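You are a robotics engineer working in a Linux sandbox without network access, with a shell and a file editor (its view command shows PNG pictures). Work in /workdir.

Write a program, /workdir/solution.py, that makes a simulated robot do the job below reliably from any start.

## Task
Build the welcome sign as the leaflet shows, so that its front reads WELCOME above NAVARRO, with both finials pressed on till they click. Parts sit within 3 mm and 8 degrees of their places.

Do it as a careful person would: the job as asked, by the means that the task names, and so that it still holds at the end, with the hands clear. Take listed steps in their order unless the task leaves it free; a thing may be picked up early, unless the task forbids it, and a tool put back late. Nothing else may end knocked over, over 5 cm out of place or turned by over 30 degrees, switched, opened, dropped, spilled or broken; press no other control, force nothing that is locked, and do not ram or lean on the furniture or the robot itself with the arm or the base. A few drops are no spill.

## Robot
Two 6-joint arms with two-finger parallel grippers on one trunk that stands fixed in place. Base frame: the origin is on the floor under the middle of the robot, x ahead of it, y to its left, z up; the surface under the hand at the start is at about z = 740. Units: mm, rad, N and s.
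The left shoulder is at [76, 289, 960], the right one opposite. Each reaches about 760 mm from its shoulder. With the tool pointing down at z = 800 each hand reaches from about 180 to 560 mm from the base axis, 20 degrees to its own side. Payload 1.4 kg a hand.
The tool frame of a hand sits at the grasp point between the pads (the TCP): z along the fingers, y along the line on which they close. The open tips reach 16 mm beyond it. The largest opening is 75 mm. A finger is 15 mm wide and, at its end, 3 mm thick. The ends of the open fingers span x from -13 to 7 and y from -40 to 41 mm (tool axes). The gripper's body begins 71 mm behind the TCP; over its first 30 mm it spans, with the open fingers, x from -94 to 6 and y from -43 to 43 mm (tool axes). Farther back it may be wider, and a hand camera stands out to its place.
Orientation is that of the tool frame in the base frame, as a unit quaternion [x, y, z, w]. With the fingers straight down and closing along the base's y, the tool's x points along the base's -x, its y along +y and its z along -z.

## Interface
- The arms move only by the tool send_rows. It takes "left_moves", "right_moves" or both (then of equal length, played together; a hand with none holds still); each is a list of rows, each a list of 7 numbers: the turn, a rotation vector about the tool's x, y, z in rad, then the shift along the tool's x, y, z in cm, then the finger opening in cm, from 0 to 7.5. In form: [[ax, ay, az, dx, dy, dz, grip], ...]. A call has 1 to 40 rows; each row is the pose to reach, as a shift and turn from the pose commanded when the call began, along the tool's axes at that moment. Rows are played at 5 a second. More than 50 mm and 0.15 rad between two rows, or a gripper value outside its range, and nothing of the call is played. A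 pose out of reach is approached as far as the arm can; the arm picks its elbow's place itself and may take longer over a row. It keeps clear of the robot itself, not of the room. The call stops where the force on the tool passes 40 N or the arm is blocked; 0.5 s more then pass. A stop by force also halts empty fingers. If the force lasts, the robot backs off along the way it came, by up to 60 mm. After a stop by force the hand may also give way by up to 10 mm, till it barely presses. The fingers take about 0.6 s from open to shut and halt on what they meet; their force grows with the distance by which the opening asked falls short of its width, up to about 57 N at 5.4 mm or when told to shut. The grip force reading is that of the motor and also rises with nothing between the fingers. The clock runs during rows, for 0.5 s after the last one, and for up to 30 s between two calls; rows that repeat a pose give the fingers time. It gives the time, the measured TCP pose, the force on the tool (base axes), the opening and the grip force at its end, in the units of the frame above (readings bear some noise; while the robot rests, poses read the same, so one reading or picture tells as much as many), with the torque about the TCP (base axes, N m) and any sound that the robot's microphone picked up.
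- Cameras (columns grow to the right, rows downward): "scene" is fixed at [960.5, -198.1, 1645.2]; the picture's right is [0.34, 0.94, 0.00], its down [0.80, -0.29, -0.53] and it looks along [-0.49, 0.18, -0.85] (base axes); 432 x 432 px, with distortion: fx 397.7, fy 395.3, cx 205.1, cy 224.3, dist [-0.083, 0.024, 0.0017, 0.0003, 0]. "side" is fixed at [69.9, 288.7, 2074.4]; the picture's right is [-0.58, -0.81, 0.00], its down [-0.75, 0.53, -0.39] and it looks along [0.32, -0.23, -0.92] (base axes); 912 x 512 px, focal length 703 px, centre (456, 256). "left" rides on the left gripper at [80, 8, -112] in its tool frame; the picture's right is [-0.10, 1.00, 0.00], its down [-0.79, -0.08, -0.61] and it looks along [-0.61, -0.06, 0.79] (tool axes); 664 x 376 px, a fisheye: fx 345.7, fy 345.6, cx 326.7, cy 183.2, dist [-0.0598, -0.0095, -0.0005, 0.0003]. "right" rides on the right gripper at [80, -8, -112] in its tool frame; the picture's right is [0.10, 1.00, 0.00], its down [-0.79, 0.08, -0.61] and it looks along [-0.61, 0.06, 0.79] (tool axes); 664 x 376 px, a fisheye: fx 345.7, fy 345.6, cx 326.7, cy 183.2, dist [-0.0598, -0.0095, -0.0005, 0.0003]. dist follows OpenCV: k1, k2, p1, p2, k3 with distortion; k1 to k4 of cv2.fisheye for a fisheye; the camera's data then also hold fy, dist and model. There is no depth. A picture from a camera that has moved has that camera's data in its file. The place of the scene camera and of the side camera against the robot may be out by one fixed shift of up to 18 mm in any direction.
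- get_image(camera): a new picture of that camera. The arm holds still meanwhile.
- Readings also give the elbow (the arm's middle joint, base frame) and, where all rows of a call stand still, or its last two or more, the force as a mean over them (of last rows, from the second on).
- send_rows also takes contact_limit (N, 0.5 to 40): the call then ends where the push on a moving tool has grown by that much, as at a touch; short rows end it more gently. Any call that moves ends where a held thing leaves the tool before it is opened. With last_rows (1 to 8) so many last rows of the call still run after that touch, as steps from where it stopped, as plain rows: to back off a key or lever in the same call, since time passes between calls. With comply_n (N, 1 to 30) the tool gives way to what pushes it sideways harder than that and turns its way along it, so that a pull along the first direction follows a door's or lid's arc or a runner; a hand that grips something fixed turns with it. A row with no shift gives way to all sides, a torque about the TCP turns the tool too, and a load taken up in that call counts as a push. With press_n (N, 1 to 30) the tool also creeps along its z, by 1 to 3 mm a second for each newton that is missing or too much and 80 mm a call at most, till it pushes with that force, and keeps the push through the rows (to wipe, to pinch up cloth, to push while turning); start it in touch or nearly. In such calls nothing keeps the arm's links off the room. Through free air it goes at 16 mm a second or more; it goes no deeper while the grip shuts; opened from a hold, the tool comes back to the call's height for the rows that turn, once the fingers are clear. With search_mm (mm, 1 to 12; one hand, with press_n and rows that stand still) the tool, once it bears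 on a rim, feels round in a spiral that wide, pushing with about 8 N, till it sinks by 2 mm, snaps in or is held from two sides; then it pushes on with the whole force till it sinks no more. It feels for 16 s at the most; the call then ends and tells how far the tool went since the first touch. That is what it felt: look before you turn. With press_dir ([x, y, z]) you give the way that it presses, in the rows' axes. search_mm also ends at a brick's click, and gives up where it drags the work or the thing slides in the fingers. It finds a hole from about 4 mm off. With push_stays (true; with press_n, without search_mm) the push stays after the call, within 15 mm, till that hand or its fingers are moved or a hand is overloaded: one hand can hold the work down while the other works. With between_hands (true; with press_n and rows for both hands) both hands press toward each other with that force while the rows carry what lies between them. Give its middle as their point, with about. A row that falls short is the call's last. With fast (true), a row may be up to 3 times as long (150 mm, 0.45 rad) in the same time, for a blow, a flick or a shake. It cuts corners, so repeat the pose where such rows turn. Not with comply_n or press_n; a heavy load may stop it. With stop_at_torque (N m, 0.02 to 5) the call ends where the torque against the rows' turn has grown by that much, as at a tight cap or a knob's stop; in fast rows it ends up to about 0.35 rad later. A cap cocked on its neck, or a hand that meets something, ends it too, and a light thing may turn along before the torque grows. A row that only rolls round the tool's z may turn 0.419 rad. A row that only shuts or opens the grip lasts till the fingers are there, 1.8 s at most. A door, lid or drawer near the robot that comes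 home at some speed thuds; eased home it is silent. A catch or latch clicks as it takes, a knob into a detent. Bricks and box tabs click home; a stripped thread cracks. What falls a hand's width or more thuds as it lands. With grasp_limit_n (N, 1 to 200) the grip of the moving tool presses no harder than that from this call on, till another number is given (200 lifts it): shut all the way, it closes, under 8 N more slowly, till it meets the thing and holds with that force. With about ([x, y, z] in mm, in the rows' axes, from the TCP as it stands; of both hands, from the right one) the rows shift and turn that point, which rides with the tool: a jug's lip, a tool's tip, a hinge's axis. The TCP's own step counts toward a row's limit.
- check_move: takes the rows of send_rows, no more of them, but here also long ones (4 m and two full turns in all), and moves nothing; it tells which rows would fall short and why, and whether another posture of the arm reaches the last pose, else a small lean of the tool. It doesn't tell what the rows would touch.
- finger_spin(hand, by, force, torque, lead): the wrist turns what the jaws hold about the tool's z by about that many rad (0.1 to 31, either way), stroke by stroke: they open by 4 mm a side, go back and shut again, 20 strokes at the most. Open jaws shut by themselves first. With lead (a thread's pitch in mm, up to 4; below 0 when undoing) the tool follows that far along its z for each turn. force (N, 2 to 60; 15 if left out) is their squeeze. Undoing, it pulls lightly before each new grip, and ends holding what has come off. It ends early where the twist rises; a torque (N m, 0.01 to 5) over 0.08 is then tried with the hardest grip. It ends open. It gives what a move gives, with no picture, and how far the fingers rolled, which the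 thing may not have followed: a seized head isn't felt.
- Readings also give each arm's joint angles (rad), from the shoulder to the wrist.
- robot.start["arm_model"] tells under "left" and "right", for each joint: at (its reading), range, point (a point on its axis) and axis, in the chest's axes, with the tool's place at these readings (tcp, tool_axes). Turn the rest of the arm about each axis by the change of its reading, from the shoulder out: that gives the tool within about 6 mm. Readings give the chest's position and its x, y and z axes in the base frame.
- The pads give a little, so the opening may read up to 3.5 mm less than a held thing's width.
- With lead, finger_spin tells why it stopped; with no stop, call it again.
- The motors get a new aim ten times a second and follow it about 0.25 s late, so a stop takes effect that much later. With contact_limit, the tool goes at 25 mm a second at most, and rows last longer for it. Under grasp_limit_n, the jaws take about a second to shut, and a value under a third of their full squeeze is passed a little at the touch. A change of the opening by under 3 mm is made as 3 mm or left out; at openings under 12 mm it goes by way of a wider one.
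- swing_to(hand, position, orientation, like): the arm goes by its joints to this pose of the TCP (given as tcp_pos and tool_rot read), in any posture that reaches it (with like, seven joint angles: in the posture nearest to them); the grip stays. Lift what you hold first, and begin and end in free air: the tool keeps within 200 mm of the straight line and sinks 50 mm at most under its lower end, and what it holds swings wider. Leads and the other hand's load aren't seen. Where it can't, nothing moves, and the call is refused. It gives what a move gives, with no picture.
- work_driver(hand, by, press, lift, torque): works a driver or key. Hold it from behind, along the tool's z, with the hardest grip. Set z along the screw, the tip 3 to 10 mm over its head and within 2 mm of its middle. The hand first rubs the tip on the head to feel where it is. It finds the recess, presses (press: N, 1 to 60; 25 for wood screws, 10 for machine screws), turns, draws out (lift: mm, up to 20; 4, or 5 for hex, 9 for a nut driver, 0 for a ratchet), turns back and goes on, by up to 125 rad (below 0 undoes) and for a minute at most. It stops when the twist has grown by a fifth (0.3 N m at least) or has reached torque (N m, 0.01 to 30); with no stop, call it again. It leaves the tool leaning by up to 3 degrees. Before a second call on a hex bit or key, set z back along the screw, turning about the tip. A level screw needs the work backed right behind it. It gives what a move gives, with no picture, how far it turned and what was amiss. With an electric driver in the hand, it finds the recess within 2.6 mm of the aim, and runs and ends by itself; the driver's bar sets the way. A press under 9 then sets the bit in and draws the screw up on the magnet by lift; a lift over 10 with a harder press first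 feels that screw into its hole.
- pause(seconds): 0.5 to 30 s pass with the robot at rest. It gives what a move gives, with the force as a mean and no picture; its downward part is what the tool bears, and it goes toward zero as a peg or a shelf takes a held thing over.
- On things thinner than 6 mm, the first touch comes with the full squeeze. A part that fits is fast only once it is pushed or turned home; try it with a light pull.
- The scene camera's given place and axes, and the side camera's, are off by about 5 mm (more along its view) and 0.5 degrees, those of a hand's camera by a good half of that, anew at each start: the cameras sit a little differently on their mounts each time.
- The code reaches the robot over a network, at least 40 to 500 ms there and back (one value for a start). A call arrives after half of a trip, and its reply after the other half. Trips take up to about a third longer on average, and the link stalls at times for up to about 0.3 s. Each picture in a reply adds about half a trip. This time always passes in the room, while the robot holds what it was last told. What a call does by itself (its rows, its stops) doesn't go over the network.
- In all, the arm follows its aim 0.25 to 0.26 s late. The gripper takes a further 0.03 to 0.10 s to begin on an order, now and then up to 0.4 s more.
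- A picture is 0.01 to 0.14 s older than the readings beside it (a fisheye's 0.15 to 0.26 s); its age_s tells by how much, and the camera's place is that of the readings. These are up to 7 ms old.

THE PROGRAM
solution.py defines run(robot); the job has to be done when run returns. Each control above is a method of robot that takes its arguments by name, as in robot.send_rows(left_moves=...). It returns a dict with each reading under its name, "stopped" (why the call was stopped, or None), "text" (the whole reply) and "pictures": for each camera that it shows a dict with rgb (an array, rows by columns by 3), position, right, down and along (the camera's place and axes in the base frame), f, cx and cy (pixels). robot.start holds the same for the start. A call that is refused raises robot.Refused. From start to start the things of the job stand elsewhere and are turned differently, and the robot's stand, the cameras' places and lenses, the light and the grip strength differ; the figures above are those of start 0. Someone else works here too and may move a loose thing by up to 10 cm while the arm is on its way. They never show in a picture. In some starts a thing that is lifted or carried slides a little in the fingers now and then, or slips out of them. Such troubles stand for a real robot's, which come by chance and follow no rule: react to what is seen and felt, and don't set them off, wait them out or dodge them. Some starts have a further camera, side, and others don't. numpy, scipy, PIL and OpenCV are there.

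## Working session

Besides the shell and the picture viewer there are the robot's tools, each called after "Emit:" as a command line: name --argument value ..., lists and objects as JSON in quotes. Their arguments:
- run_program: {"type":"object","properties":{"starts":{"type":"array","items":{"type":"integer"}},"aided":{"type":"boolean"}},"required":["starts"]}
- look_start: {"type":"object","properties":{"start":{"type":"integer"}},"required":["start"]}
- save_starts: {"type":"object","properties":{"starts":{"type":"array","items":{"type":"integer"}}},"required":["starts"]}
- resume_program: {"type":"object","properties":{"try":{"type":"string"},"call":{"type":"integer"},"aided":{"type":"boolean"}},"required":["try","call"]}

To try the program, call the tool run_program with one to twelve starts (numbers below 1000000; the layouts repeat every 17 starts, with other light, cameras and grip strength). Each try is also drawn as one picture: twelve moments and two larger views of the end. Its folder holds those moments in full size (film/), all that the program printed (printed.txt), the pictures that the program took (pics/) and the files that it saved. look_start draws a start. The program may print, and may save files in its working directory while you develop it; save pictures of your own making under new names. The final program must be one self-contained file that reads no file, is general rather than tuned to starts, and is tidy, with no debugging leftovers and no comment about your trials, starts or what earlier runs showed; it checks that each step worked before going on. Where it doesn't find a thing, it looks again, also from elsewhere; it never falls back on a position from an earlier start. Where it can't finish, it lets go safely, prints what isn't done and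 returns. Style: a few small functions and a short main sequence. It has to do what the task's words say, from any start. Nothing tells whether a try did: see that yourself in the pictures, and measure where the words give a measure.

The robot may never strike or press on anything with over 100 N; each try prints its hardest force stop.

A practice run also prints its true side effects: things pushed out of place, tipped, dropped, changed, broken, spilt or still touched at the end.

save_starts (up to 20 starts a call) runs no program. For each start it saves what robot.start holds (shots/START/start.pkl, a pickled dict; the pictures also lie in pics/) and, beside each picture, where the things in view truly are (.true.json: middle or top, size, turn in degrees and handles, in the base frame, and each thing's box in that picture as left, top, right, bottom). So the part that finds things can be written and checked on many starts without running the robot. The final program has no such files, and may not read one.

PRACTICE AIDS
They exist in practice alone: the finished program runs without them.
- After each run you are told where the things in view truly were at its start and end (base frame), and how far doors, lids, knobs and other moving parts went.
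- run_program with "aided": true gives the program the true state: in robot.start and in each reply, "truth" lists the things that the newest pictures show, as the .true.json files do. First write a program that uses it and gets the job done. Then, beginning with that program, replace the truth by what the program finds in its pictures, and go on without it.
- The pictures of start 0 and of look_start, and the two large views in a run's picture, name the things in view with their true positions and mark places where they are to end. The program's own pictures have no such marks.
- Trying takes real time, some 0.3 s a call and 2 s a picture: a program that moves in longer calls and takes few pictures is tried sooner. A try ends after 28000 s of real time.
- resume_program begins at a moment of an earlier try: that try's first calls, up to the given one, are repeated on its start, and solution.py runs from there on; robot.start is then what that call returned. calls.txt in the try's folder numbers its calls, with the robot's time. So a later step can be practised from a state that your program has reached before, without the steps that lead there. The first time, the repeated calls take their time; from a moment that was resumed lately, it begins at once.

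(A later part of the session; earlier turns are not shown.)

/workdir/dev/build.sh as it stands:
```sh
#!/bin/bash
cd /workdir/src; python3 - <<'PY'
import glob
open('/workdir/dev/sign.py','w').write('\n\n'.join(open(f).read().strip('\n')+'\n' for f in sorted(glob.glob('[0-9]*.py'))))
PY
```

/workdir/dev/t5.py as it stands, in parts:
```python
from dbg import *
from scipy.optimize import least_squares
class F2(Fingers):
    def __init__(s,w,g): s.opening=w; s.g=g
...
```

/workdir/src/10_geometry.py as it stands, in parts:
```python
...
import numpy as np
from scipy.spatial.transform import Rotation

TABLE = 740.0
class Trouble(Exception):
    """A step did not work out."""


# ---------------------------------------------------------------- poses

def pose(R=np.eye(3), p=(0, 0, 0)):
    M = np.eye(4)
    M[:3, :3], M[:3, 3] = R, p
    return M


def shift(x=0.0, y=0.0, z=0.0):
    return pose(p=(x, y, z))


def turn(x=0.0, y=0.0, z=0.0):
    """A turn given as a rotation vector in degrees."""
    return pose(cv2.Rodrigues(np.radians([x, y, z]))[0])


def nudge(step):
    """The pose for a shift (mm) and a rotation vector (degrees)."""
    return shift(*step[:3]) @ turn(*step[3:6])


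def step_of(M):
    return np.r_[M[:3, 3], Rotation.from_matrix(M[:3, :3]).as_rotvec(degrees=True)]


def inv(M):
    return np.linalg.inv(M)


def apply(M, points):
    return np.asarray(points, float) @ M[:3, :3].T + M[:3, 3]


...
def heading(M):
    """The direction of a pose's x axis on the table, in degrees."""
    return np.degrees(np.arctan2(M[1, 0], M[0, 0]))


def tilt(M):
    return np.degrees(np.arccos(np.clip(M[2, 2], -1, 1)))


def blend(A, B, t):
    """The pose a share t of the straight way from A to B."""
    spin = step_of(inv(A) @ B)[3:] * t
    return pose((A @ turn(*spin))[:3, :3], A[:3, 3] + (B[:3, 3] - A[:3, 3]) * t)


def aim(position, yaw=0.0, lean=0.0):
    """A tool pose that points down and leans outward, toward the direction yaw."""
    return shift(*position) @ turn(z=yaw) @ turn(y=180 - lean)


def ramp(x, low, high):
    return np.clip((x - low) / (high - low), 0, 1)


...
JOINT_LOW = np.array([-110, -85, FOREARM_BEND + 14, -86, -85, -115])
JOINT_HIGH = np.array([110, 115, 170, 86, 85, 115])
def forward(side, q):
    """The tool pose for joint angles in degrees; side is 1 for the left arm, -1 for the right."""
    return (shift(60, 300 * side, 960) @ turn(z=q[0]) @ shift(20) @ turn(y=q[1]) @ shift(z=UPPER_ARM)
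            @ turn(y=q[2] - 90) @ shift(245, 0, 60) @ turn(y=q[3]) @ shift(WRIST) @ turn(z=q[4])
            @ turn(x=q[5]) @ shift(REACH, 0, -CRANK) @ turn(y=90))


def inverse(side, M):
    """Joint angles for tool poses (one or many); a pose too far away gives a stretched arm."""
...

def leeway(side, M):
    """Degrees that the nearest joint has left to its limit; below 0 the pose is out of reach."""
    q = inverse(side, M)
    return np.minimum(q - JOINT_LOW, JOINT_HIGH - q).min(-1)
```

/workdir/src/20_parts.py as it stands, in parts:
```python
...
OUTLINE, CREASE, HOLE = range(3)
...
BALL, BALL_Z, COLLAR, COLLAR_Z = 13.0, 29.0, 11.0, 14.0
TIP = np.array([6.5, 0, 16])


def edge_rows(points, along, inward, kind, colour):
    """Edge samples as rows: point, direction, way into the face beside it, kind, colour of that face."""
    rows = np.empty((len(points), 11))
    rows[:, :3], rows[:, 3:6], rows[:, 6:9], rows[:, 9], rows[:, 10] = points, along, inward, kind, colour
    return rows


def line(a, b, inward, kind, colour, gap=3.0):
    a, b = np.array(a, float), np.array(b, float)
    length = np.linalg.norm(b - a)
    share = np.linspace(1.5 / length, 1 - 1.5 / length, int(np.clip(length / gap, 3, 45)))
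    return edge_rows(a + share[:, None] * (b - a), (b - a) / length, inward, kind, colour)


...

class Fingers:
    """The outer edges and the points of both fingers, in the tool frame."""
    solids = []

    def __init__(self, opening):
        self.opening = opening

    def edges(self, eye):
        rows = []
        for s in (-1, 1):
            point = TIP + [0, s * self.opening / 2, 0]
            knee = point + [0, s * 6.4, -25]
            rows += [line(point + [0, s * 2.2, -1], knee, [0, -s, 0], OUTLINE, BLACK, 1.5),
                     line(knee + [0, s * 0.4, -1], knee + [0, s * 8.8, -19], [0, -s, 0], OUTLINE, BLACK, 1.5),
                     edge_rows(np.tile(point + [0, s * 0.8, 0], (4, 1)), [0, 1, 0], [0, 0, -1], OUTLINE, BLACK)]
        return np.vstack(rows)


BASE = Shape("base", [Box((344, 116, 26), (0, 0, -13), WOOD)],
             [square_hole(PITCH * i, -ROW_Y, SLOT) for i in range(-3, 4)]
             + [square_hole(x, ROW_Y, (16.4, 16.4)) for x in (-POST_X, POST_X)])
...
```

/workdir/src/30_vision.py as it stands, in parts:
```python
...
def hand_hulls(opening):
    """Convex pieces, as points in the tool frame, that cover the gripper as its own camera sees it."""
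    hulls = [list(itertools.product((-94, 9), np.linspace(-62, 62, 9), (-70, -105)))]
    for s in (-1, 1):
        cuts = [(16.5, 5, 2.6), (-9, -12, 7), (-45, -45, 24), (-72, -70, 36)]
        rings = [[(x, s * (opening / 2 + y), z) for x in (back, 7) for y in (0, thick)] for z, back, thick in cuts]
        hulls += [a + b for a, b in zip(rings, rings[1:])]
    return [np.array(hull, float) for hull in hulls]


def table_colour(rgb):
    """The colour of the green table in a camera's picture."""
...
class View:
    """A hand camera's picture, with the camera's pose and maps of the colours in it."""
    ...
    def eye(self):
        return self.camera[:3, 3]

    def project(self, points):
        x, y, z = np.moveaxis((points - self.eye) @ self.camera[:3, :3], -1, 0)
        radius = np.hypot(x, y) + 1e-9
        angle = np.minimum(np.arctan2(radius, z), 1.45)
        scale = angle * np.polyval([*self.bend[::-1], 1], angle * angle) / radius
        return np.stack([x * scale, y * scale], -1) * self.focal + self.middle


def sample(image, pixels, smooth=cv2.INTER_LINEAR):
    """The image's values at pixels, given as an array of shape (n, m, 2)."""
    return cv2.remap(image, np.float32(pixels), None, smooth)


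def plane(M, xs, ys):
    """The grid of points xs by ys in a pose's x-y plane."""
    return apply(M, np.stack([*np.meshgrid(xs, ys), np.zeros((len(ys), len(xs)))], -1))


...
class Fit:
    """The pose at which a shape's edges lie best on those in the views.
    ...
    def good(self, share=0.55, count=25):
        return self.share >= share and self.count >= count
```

View /workdir/tmp/a.png

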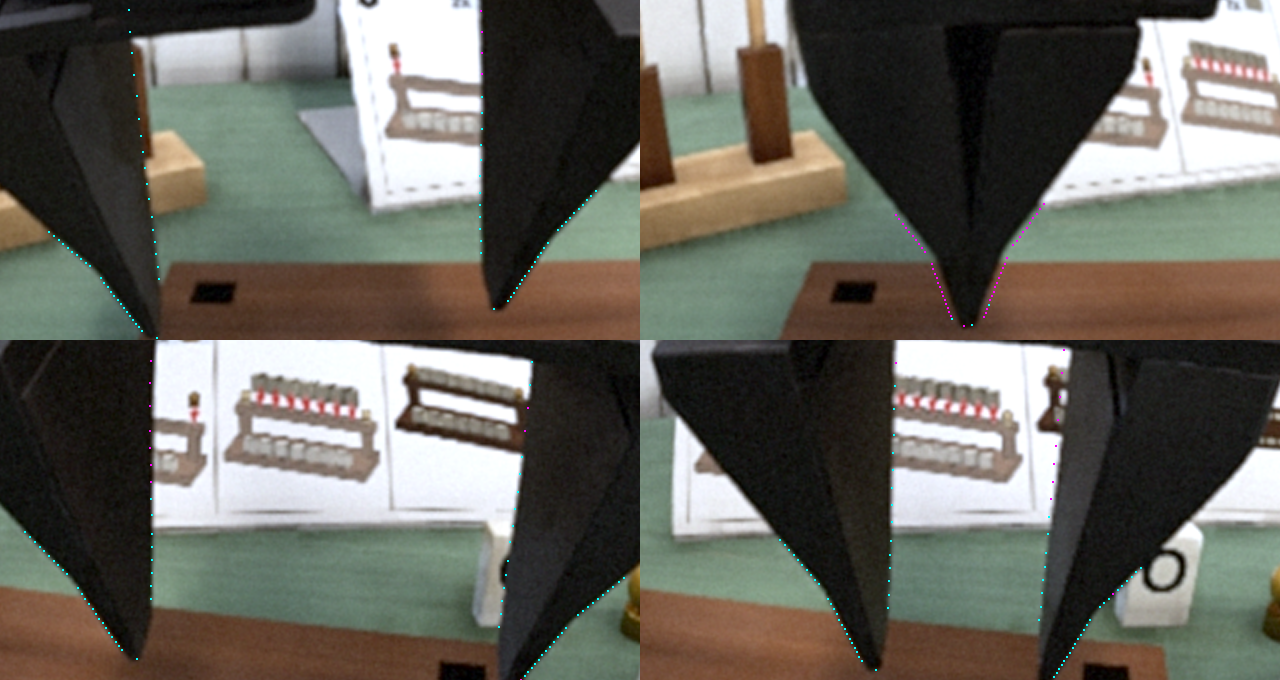

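```bash
cd /workdir; python3 - <<'EOF'
import re
s=open('src/20_parts.py').read()
a=s.index('class Fingers:'); b=s.index('BASE = Shape')
s=s[:a]+'''class Fingers:
    """The outer edges and the ends of the wide open fingers, in the tool frame."""
    solids = []

    def edges(self, eye):
        rows = []
        for s in (-1, 1):
            end, knee, root = np.array([(6.5, 40.5, 15), (6.7, 45, -11.3), (7.1, 50.8, -26)]) * [1, s, 1]
            rows += [line(end, knee, [0, -s, 0], OUTLINE, BLACK, 1.5), line(knee, root, [0, -s, 0], OUTLINE, BLACK, 1.5),
                     edge_rows(np.tile([6.5, 38.3 * s, 16], (4, 1)), [0, 1, 0], [0, 0, -1], OUTLINE, BLACK)]
        return np.vstack(rows)


'''+s[b:]
s=s.replace("TIP = np.array([6.5, 0, 16])\n","FINGER = ((16, -2, 3), (0, -15, 5.7), (-11, -22, 7.6), (-45, -45, 23), (-72, -70, 36))  # z, back edge's x, thickness\n")
open('src/20_parts.py','w').write(s)
s=open('src/30_vision.py').read()
s=s.replace("""        cuts = [(16.5, 5, 2.6), (-9, -12, 7), (-45, -45, 24), (-72, -70, 36)]
        rings = [[(x, s * (opening / 2 + y), z) for x in (back, 7) for y in (0, thick)] for z, back, thick in cuts]
""","""        rings = [[(x, s * (opening / 2 + y), z) for x in (back, 7) for y in (0, thick)] for z, back, thick in FINGER]
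""")
open('src/30_vision.py','w').write(s)
s=open('src/10_geometry.py').read()
s=s[:s.index('def leeway')]
open('src/10_geometry.py','w').write(s)
EOF
cat > src/35_find.py <<'EOF'
# ---------------------------------------------------------------- finding parts on the table

CELL = 2.0
MAP_X, MAP_Y = np.arange(130, 900, CELL), np.arange(-680, 680, CELL)


def column_map(views, colour, heights):
    """For each place on the table, how many of the views show this colour at all the heights above it."""
    total, seen = np.zeros((2, len(MAP_Y), len(MAP_X)), np.float32)
    for view in views:
        pixels = [view.pixels_at(height) for height in heights]
        clear = np.min([sample(view.clear, p) for p in pixels], axis=0)
        near = ramp(np.hypot(*np.meshgrid(MAP_X - view.eye[0], MAP_Y - view.eye[1])), 650, 350)
        total += clear * near * np.min([sample(view.colours[colour], p) for p in pixels], axis=0)
        seen += clear * near
    return np.float32((total + 0.003) / (seen + 0.01))


def footprints(chart, size, yaws, least):
    """Poses on the table where the chart shows a rectangle of this size, the clearest first."""
    radius = int(np.hypot(*size) / 2 / CELL) + 4
    x, y = np.meshgrid(*[np.arange(-radius, radius + 1) * CELL] * 2)
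    scores = []
    for yaw in np.radians(yaws):
        beyond = np.maximum(np.abs(x * np.cos(yaw) + y * np.sin(yaw)) - size[0] / 2,
                            np.abs(y * np.cos(yaw) - x * np.sin(yaw)) - size[1] / 2)
        inside, ring = ramp(beyond, 0.5, -1.5), (beyond > 1) & (beyond < 6)
        scores.append(cv2.filter2D(chart, -1, np.float32(inside / inside.sum() - 0.8 * ring / ring.sum())))
    best, which = np.max(scores, axis=0), np.argmax(scores, axis=0)
    rows, columns = np.nonzero((best > least) & (best == cv2.dilate(best, np.ones((7, 7)))))
    order = np.argsort(-best[rows, columns])
    return [shift(MAP_X[c], MAP_Y[r], TABLE) @ turn(z=yaws[which[r, c]]) for r, c in zip(rows[order], columns[order])]


def find_plank(views, shape, doubt, others=()):
    """The fit of the base or the rail where it lies on the table, or None."""
    size = shape.solids[0].half * 2
    chart = column_map(views, WOOD, [size[2]])
    yaws = np.arange(-140, -39, 3) if shape is BASE else np.arange(-180, 0, 3)
    fits = [Fit(views, shape, spot @ shift(z=size[2]), doubt, others)
            for spot in footprints(chart, size, yaws, 0.25)[:4]]
    return max((f for f in fits if f.good(0.5, 120)), key=lambda f: f.share * f.count, default=None)
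EOF
cat > src/40_arm.py <<'EOF'
# ---------------------------------------------------------------- the arms

OPEN = 75.0
ERROR_DOUBT = np.array([2.5] * 6 + [0.4, 0.4] + [2, 2, 2] + [1, 1, 1, 0.4, 0.4, 0.4])


def camera_of(picture):
    axes = np.array([picture["right"], picture["down"], picture["along"]]).T
    return pose(Rotation.from_matrix(axes).as_matrix(), picture["position"])


class Arm:
    """One arm with its camera. All its poses are true ones, corrected by the calibration."""

    def __init__(self, robot, name, side):
        self.robot, self.name, self.side = robot, name, side
        self.error = np.zeros(len(ERROR_DOUBT))
        self.note(robot.start)
        picture = robot.start["pictures"][name]
        self.given_mount = self.mount = inv(self.read) @ camera_of(picture)
        self.table = table_colour(picture["rgb"])
        self.command, self.command_known, self.grip = self.read, False, OPEN

    def note(self, reply):
        self.reply = reply
        self.read = pose(Rotation.from_quat(reply[self.name + "_tool_rot"]).as_matrix(), reply[self.name + "_tcp_pos"])
        self.opening = reply[self.name + "_gripper_width"]
        self.force = np.array(reply[self.name + "_ft_force"])

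    @staticmethod
    def joint_error(q, error):
        """Offsets of the joints and their sag under the arm's weight."""
        return error[:6] + [0, error[6] * np.sin(np.radians(q[1])), 0, error[7] * np.sin(np.radians(q[1:4].sum())), 0, 0]

    def corrected(self, read, error):
        q = inverse(self.side, read)
        true = forward(self.side, q + self.joint_error(q, error)) @ inv(forward(self.side, q)) @ read
        return shift(*error[8:11]) @ true @ nudge(error[11:])

    def as_read(self, goal):
        """What to command so that the tool gets to the goal, or as near as the joints allow."""
        q = inverse(self.side, shift(*-self.error[8:11]) @ goal @ inv(nudge(self.error[11:])))
        return forward(self.side, np.clip(q - self.joint_error(q, self.error), JOINT_LOW - 1.5, JOINT_HIGH + 1.5))

    def leeway(self, goals):
        """Degrees that the nearest joint has left to its limit; below 0 a goal is out of reach."""
        q = inverse(self.side, goals) - self.error[:6]
        return np.minimum(q - JOINT_LOW, JOINT_HIGH - q).min(-1)

    @property
    def tool(self):
        return self.corrected(self.read, self.error)

    @property
    def aimed(self):
        return self.corrected(self.command, self.error)

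    def look(self):
        picture = self.robot.get_image(camera=self.name)["pictures"][self.name]
        read = camera_of(picture) @ inv(self.given_mount)
        view = View(picture, self.corrected(read, self.error) @ self.mount, self.table, self.mount, self.opening)
        view.read = read
        return view

    def rows(self, commands, grips):
        steps = [step_of(inv(self.command) @ command) for command in commands]
        return [[*np.radians(s[3:]).tolist(), *(s[:3] / 10).tolist(), float(grip) / 10] for s, grip in zip(steps, grips)]

    def play(self, commands, grips=None, **options):
        """Plays commanded poses, one a row; False if a call was stopped on the way."""
        grips = [self.grip] * len(commands) if grips is None else grips
        for first in range(0, len(commands), 40):
            some, self.grip = commands[first:first + 40], grips[first:first + 40][-1]
            self.note(self.robot.send_rows(**{self.name + "_moves": self.rows(some, grips[first:first + 40])}, **options))
            self.command = some[-1]
            if self.reply["stopped"] or "press_n" in options:
                self.command, self.command_known = self.read, False
            if self.reply["stopped"]:
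                return False
        return True

    def path(self, goals, pace):
        """Commanded poses through the goals, at most pace mm apart, easing in and out at each."""
        commands, start = [], self.aimed
        for goal in goals:
            step = step_of(inv(start) @ goal)
            count = int(1.5 * max(np.linalg.norm(step[:3]) / pace, np.linalg.norm(step[3:]) / min(pace / 3, 6.5))) + 1
            shares = np.arange(1, count + 1) / count
            commands += [self.as_read(blend(start, goal, t * t * (3 - 2 * t))) for t in shares]
            start = goal
        return in_small_steps(self.command, commands) + commands[-1:]

    def move(self, *goals, pace=40.0, grip=None, **options):
        self.grip = self.grip if grip is None else grip
        return self.play(self.path(goals, pace), **options)

    def set_grip(self, opening, rows=4, **options):
        self.grip = opening
        return self.play([self.command] * rows, **options)

    def resync(self):
        """Tells the arm, in free air, where to stand, so that its commanded pose is known again."""
        if not self.command_known:
            self.note(self.robot.swing_to(hand=self.name, position=self.command[:3, 3].tolist(),
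                                          orientation=Rotation.from_matrix(self.command[:3, :3]).as_quat().tolist()))
            self.command_known = not self.reply["stopped"]


def in_small_steps(start, commands):
    """The commands with rows put in wherever a step would be too long for one."""
    rows = []
    for command in commands:
        step = step_of(inv(start) @ command)
        count = int(max(np.linalg.norm(step[:3]) / 46, np.linalg.norm(step[3:]) / 7.5)) + 1
        rows += [blend(start, command, (i + 1) / count) for i in range(count)]
        start = command
    return rows


# ---------------------------------------------------------------- calibration

UNCALIBRATED = (9, 9, 7, 2, 2, 2.5)
HIGH = 935.0


def looking_at(arm, point, yaw, lean, distance):
    """The tool pose from which the camera sees the point clear of the fingers."""
    tool = aim((0, 0, 0), yaw, lean)
    return shift(*(point - apply(tool @ arm.mount, np.array([0, -0.25, 0.97]) * distance))) @ tool


def park(arm):
    """Takes the hand up and aside, out of the other's way."""
    arm.move(shift(z=max(HIGH - arm.aimed[2, 3], 0)) @ arm.aimed, aim((290, 400 * arm.side, HIGH + 15), 0, 5))
    arm.resync()


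def first_sight_of_base(arm):
    for x, y, yaw, lean in ((330, 110, -10, 8), (270, 60, -10, 0), (400, 160, -25, 12), (330, 0, 0, 15)):
        arm.move(aim((x, y * arm.side, HIGH + 25), yaw * arm.side, lean))
        fit = find_plank([arm.look()], BASE, UNCALIBRATED)
        if fit:
            return fit.pose
    raise Trouble("the sign's base was not found")


def calibration_views(arm):
    """Views of the base from many sides, each with the base's pose in it."""
    base, sights = first_sight_of_base(arm), []
    for yaw, lean, along in ((0, 0, 0), (25, 8, 60), (20, 28, 100), (-5, 38, 40), (-10, 18, -40), (-30, 35, -30),
                             (-35, 10, 30), (-65, 20, 30), (-90, 5, 40), (-60, 0, 0), (-20, 0, 70), (5, 15, 90)):
        point = np.r_[base[:2, 3], TABLE + 26] + [0, along * arm.side, 0]
        goals = [looking_at(arm, point, yaw * arm.side, lean, distance) for distance in range(230, 470, 20)]
        goals = [g for g in goals if g[2, 3] > HIGH - 25 and arm.leeway(g) > 2 and g[1, 3] * arm.side > -70]
        if goals:
            arm.move(goals[0])
            view = arm.look()
            fit = Fit([view], BASE, base, UNCALIBRATED)
            fit = fit if fit.good(0.7, 150) else find_plank([view], BASE, UNCALIBRATED)
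            if fit and fit.good(0.6, 150):
                sights.append((view, fit.pose))
    park(arm)
    return sights


def calibrate_mount(arm, views):
    """Finds where the camera sits against the fingers."""
    fits = [(view, Fit([view], Fingers(), view.tool, (4, 4, 4, 0, 0, 0))) for view in views]
    shifts = [(inv(view.tool) @ fit.pose)[:3, 3] for view, fit in fits if fit.good(0.6)]
    if shifts:
        arm.mount = shift(*-np.median(shifts, axis=0)) @ arm.mount


def calibrate(arms):
    """Finds the errors of both arms' joints and returns the pose of the base."""
    for _ in range(3):
        sights = [calibration_views(arm) for arm in arms]
        if min(map(len, sights)) < 5:
            continue
        for arm, seen in zip(arms, sights):
            calibrate_mount(arm, [view for view, _ in seen])
        first = sights[0][0][1]
        doubt = np.r_[ERROR_DOUBT, ERROR_DOUBT]

        def base_at(x):
            return shift(x[-3], x[-2], TABLE + 26) @ turn(z=x[-1])

        def misfits(x):
            return np.array([step_of(inv(base_at(x) @ inv(base) @ view.camera @ inv(arm.mount)) @ arm.corrected(view.read, error))
                             for arm, seen, error in zip(arms, sights, np.split(x[:-3], 2)) for view, base in seen])

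        x = np.r_[0 * doubt, first[:2, 3], heading(first)]
        for loss in ("linear", "soft_l1"):
            x = least_squares(lambda x: np.r_[(misfits(x) / [1, 1, 1, 0.2, 0.2, 0.2]).ravel(), x[:-3] / doubt],
                              x, loss=loss, f_scale=1.5, diff_step=None, x_scale=np.r_[doubt, 3, 3, 1], max_nfev=8).x
        log("calibration", len(sights[0]), len(sights[1]), np.median(np.abs(misfits(x)), 0), np.abs(misfits(x)).max(0), x)
        if np.percentile(np.linalg.norm(misfits(x)[:, :3], axis=1), 80) < 3:
            arms[0].error, arms[1].error = np.split(x[:-3], 2)
            return base_at(x)
    raise Trouble("the arms could not be calibrated on the sign's base")
EOF
python3 - <<'EOF'
s=open('/workdir/src/10_geometry.py').read()
s=s.replace("from scipy.spatial","from scipy.optimize import least_squares\nfrom scipy.spatial")
s=s.replace('''    """A step did not work out."""
''','''    """A step did not work out."""


def log(*words):
    pass
''')
open('/workdir/src/10_geometry.py','w').write(s)
s=open('/workdir/src/30_vision.py').read()
s=s.replace('''        return np.stack([x * scale, y * scale], -1) * self.focal + self.middle
''','''        return np.stack([x * scale, y * scale], -1) * self.focal + self.middle

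    def pixels_at(self, height):
        """Where the places of the table's map, raised by a height, lie in the picture."""
        coarse = self.project(plane(shift(z=TABLE + height), MAP_X[::2] + CELL / 2, MAP_Y[::2] + CELL / 2))
        return cv2.resize(np.float32(coarse), (len(MAP_X), len(MAP_Y)))
''')
open('/workdir/src/30_vision.py','w').write(s)
s=open('/workdir/src/35_find.py').read()
s=s.replace("np.arange(130, 900, CELL)","np.arange(132, 900, CELL)")
open('/workdir/src/35_find.py','w').write(s)
EOF
dev/build.sh
cat > dev/harness.py <<'EOF'
"development wrapper: logging, call counting, saved views"
import sys; sys.path.insert(0,'/workdir/dev')
from dbg import *
import os
class Wrap:
    def __init__(s,robot,n=0): s._r=robot; s.start=robot.start; s.Refused=robot.Refused; s.n=n; s.t=0; s.truth=robot.start.get('truth')
    def __getstate__(s): return {'n':s.n}
    def __getattr__(s,name):
        if name.startswith('_'): raise AttributeError(name)
        def f(**kw):
            s.n+=1
            try: r=getattr(s._r,name)(**kw)
            except s.Refused as e: print(f'[{s.n}] REFUSED',name,e); raise
            s.t=r.get('t',s.t); s.truth=r.get('truth',s.truth)
            extra={k:v for k,v in r.items() if k not in KNOWN and 'allow a turn' not in k and 'mean force' not in k}
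            if r['stopped'] or extra: print(f'[{s.n}] {name} stopped={r["stopped"]} {extra}')
            return r
        return f
KNOWN={'stopped','text','t','pictures','taken','truth','chest position','chest axes'}|{h+k for h in('left','right') for k in ('_tcp_pos','_tool_rot','_ft_force','_wrist_torque','_gripper_width','_finger_force','_joint angles','_elbow')}
W=None
def fmt(w):
    if isinstance(w,np.ndarray) and w.shape==(4,4): return f'{w[:3,3].round(1)}/{heading(w):.1f}/{tilt(w):.1f}'
    if isinstance(w,(float,np.floating)): return f'{w:.2f}'
    return str(w)
def log(*w): print(f'[{W.n} {W.t:.0f}s]',*map(fmt,w),flush=True)
def setup(robot,n=0):
    global W
    W=Wrap(robot,n); sign.log=log
    old=Arm.look; os.makedirs('views',exist_ok=True)
    def look(arm):
        v=old(arm); v.n=W.n
        pickle.dump(dict(camera=v.camera,table=arm.table,mount=arm.mount,opening=arm.opening,name=arm.name,read=v.read),open(f'views/{W.n:03d}.pkl','wb')); return v
    Arm.look=look
    return W
def save(name,obj): pickle.dump((W.n,obj),open(f'{name}.pkl','wb')); log('saved',name)
def restore(path,robot):
    n,obj=pickle.load(open(path,'rb')); w=setup(robot,n); return w,obj
EOF
cat >> dev/dbg.py <<'EOF'
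import json,glob
def load_view(run,n):
    d=pickle.load(open(f'/workdir/runs/{run}/views/{n:03d}.pkl','rb'))
    fs=glob.glob(f'/workdir/runs/{run}/pics/{n:03d}_{d["name"]}.png')
    pic=json.load(open(fs[0][:-4]+'.json')); pic['rgb']=cv2.imread(fs[0])[:,:,::-1]
    v=View(pic,d['camera'],d['table'],d['mount'],d['opening']); v.read=d['read']; v.n=n; v.name=d['name']; return v
def view_numbers(run): return sorted(int(f[-20:].split('/')[-1][:-4]) for f in glob.glob(f'/workdir/runs/{run}/views/*.pkl'))
EOF
cat > solution.py <<'EOF'
import sys; sys.path.insert(0,'/workdir/dev')
from harness import *
def run(robot):
    w=setup(robot); t=time.time()
    arms=[Arm(w,'left',1),Arm(w,'right',-1)]
    for a in arms: a.resync(); park(a)
    base=calibrate(arms); log('base',base,time.time()-t,[step_of(a.given_mount@inv(a.mount))[:3] for a in arms])
    save('cal',(arms,base))
    views=[]
    for a in arms:
        for x,y,yaw,lean in ((200,300,0,-10),(270,430,10,0),(400,420,5,5),(500,400,0,20),(500,240,0,20),(390,200,0,5),(270,130,-10,-5)):
            g=aim((x,y*a.side,HIGH),yaw*a.side,lean); log(a.leeway(g)); a.move(g); views.append(a.look())
        park(a)
    save('surv',(arms,base))
EOF
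```

```text
(no output)
```

Emit:
run_program --starts '[8,11]'

```text
start 8: the program crashed; ended at 10 s after 6 calls; force stops 0; side effects: none; picture: runs/005_start8/film.png
truly, at the start (base frame, mm): sign base middle [602.0, 49.0, 753.0], turned -80.0 degrees; sign post middle [642.0, 396.0, 808.0], turned -94.0 degrees; sign post middle [638.0, 326.0, 808.0], turned -94.0 degrees; letter rail middle [446.0, 10.0, 751.0], turned -100.0 degrees; letter block middle [571.0, -325.0, 763.0], turned -126.0 degrees; letter block middle [548.0, 403.0, 763.0], turned -79.0 degrees; letter block middle [406.0, -228.0, 763.0], turned -62.0 degrees; letter block middle [489.0, 360.0, 763.0], turned -107.0 degrees; letter block middle [553.0, -198.0, 763.0], turned -122.0 degrees; letter block middle [532.0, 266.0, 763.0], turned -79.0 degrees; letter block middle [485.0, -226.0, 763.0], turned -126.0 degrees; letter block middle [438.0, 464.0, 763.0], turned -59.0 degrees; letter block middle [476.0, -301.0, 763.0], turned -78.0 degrees; letter block middle [434.0, 331.0, 763.0], turned -64.0 degrees; letter block middle [552.0, 342.0, 763.0], turned -92.0 degrees; letter block middle [615.0, -184.0, 763.0], turned -80.0 degrees
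truly, at the end (base frame, mm): sign base middle [602.0, 49.0, 753.0], turned -80.0 degrees; sign post middle [642.0, 396.0, 808.0], turned -94.0 degrees; sign post middle [638.0, 326.0, 808.0], turned -94.0 degrees; letter rail middle [446.0, 10.0, 751.0], turned -100.0 degrees; letter block middle [571.0, -325.0, 763.0], turned -126.0 degrees; letter block middle [548.0, 403.0, 763.0], turned -79.0 degrees; letter block middle [406.0, -228.0, 763.0], turned -62.0 degrees; letter block middle [489.0, 360.0, 763.0], turned -107.0 degrees; letter block middle [553.0, -198.0, 763.0], turned -122.0 degrees; letter block middle [532.0, 266.0, 763.0], turned -79.0 degrees; letter block middle [485.0, -226.0, 763.0], turned -126.0 degrees; letter block middle [438.0, 464.0, 763.0], turned -59.0 degrees; letter block middle [476.0, -301.0, 763.0], turned -78.0 degrees; letter block middle [434.0, 331.0, 763.0], turned -64.0 degrees; letter block middle [552.0, 342.0, 763.0], turned -92.0 degrees; letter block middle [615.0, -184.0, 763.0], turned -80.0 degrees
Traceback (most recent call last):
  File "solution.py", line 7, in run
    base=calibrate(arms); log('base',base,time.time()-t,[step_of(a.given_mount@inv(a.mount))[:3] for a in arms])
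  File "/workdir/dev/sign.py", line 685, in calibrate
    sights = [calibration_views(arm) for arm in arms]
              ~~~~~~~~~~~~~~~~~^^^^^
  File "/workdir/dev/sign.py", line 657, in calibration_views
    base, sights = first_sight_of_base(arm), []
                   ~~~~~~~~~~~~~~~~~~~^^^^^
  File "/workdir/dev/sign.py", line 649, in first_sight_of_base
    fit = find_plank([arm.look()], BASE, UNCALIBRATED)
  File "/workdir/dev/sign.py", line 505, in find_plank
    for spot in footprints(chart, size, yaws, 0.25)[:4]]
                ~~~~~~~~~~^^^^^^^^^^^^^^^^^^^^^^^^^
  File "/workdir/dev/sign.py", line 485, in footprints
    radius = int(np.hypot(*size) / 2 / CELL) + 4
                 ~~~~~~~~^^^^^^^
TypeError: return arrays must be of ArrayType

start 11: the program crashed; ended at 12 s after 6 calls; force stops 0; side effects: none; picture: runs/005_start11/film.png
truly, at the start (base frame, mm): sign base middle [474.0, -74.0, 753.0], turned -89.0 degrees; sign post middle [690.0, 257.0, 808.0], turned -101.0 degrees; sign post middle [676.0, 188.0, 808.0], turned -101.0 degrees; letter rail middle [331.0, -89.0, 751.0], turned -100.0 degrees; letter block middle [527.0, -355.0, 763.0], turned -67.0 degrees; letter block middle [347.0, 294.0, 763.0], turned -63.0 degrees; letter block middle [389.0, -457.0, 763.0], turned -109.0 degrees; letter block middle [396.0, 262.0, 763.0], turned -113.0 degrees; letter block middle [581.0, -193.0, 763.0], turned -110.0 degrees; letter block middle [571.0, 160.0, 763.0], turned -93.0 degrees; letter block middle [294.0, -297.0, 763.0], turned -68.0 degrees; letter block middle [475.0, 355.0, 763.0], turned -79.0 degrees; letter block middle [416.0, -403.0, 763.0], turned -119.0 degrees; letter block middle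 [353.0, 235.0, 763.0], turned -98.0 degrees; letter block middle [396.0, 133.0, 763.0], turned -117.0 degrees; letter block middle [430.0, -337.0, 763.0], turned -56.0 degrees
truly, at the end (base frame, mm): sign base middle [474.0, -74.0, 753.0], turned -89.0 degrees; sign post middle [690.0, 257.0, 808.0], turned -101.0 degrees; sign post middle [676.0, 188.0, 808.0], turned -101.0 degrees; letter rail middle [331.0, -89.0, 751.0], turned -100.0 degrees; letter block middle [527.0, -355.0, 763.0], turned -67.0 degrees; letter block middle [347.0, 294.0, 763.0], turned -63.0 degrees; letter block middle [389.0, -457.0, 763.0], turned -109.0 degrees; letter block middle [396.0, 262.0, 763.0], turned -113.0 degrees; letter block middle [581.0, -193.0, 763.0], turned -110.0 degrees; letter block middle [571.0, 160.0, 763.0], turned -93.0 degrees; letter block middle [294.0, -297.0, 763.0], turned -68.0 degrees; letter block middle [475.0, 355.0, 763.0], turned -79.0 degrees; letter block middle [416.0, -403.0, 763.0], turned -119.0 degrees; letter block middle [353.0, 235.0, 763.0], turned -98.0 degrees; letter block middle [396.0, 133.0, 763.0], turned -117.0 degrees; letter block middle [430.0, -337.0, 763.0], turned -56.0 degrees
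Traceback (most recent call last):
  File "solution.py", line 7, in run
    base=calibrate(arms); log('base',base,time.time()-t,[step_of(a.given_mount@inv(a.mount))[:3] for a in arms])
  File "/workdir/dev/sign.py", line 685, in calibrate
    sights = [calibration_views(arm) for arm in arms]
              ~~~~~~~~~~~~~~~~~^^^^^
  File "/workdir/dev/sign.py", line 657, in calibration_views
    base, sights = first_sight_of_base(arm), []
                   ~~~~~~~~~~~~~~~~~~~^^^^^
  File "/workdir/dev/sign.py", line 649, in first_sight_of_base
    fit = find_plank([arm.look()], BASE, UNCALIBRATED)
  File "/workdir/dev/sign.py", line 505, in find_plank
    for spot in footprints(chart, size, yaws, 0.25)[:4]]
                ~~~~~~~~~~^^^^^^^^^^^^^^^^^^^^^^^^^
  File "/workdir/dev/sign.py", line 485, in footprints
    radius = int(np.hypot(*size) / 2 / CELL) + 4
                 ~~~~~~~~^^^^^^^
TypeError: return arrays must be of ArrayType
```

```bash
cd /workdir; ls; ls src dev runs; wc -l src/*
```

```text
dev
pics
runs
shots
solution.py
src
start0
tmp
dev:
__pycache__
build.sh
c0.py
dbg.py
e0.py
g1.py
g2.py
g3.py
harness.py
k0.py
mont.py
sign.py
t1.py
t2.py
t3.py
t4.py
t5.py

runs:
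002_start0
003_start0
004_start2
004_start8
005_start11
005_start8

src:
10_geometry.py
20_parts.py
30_vision.py
35_find.py
40_arm.py
  119 src/10_geometry.py
  146 src/20_parts.py
  195 src/30_vision.py
   42 src/35_find.py
  200 src/40_arm.py
  702 total
```

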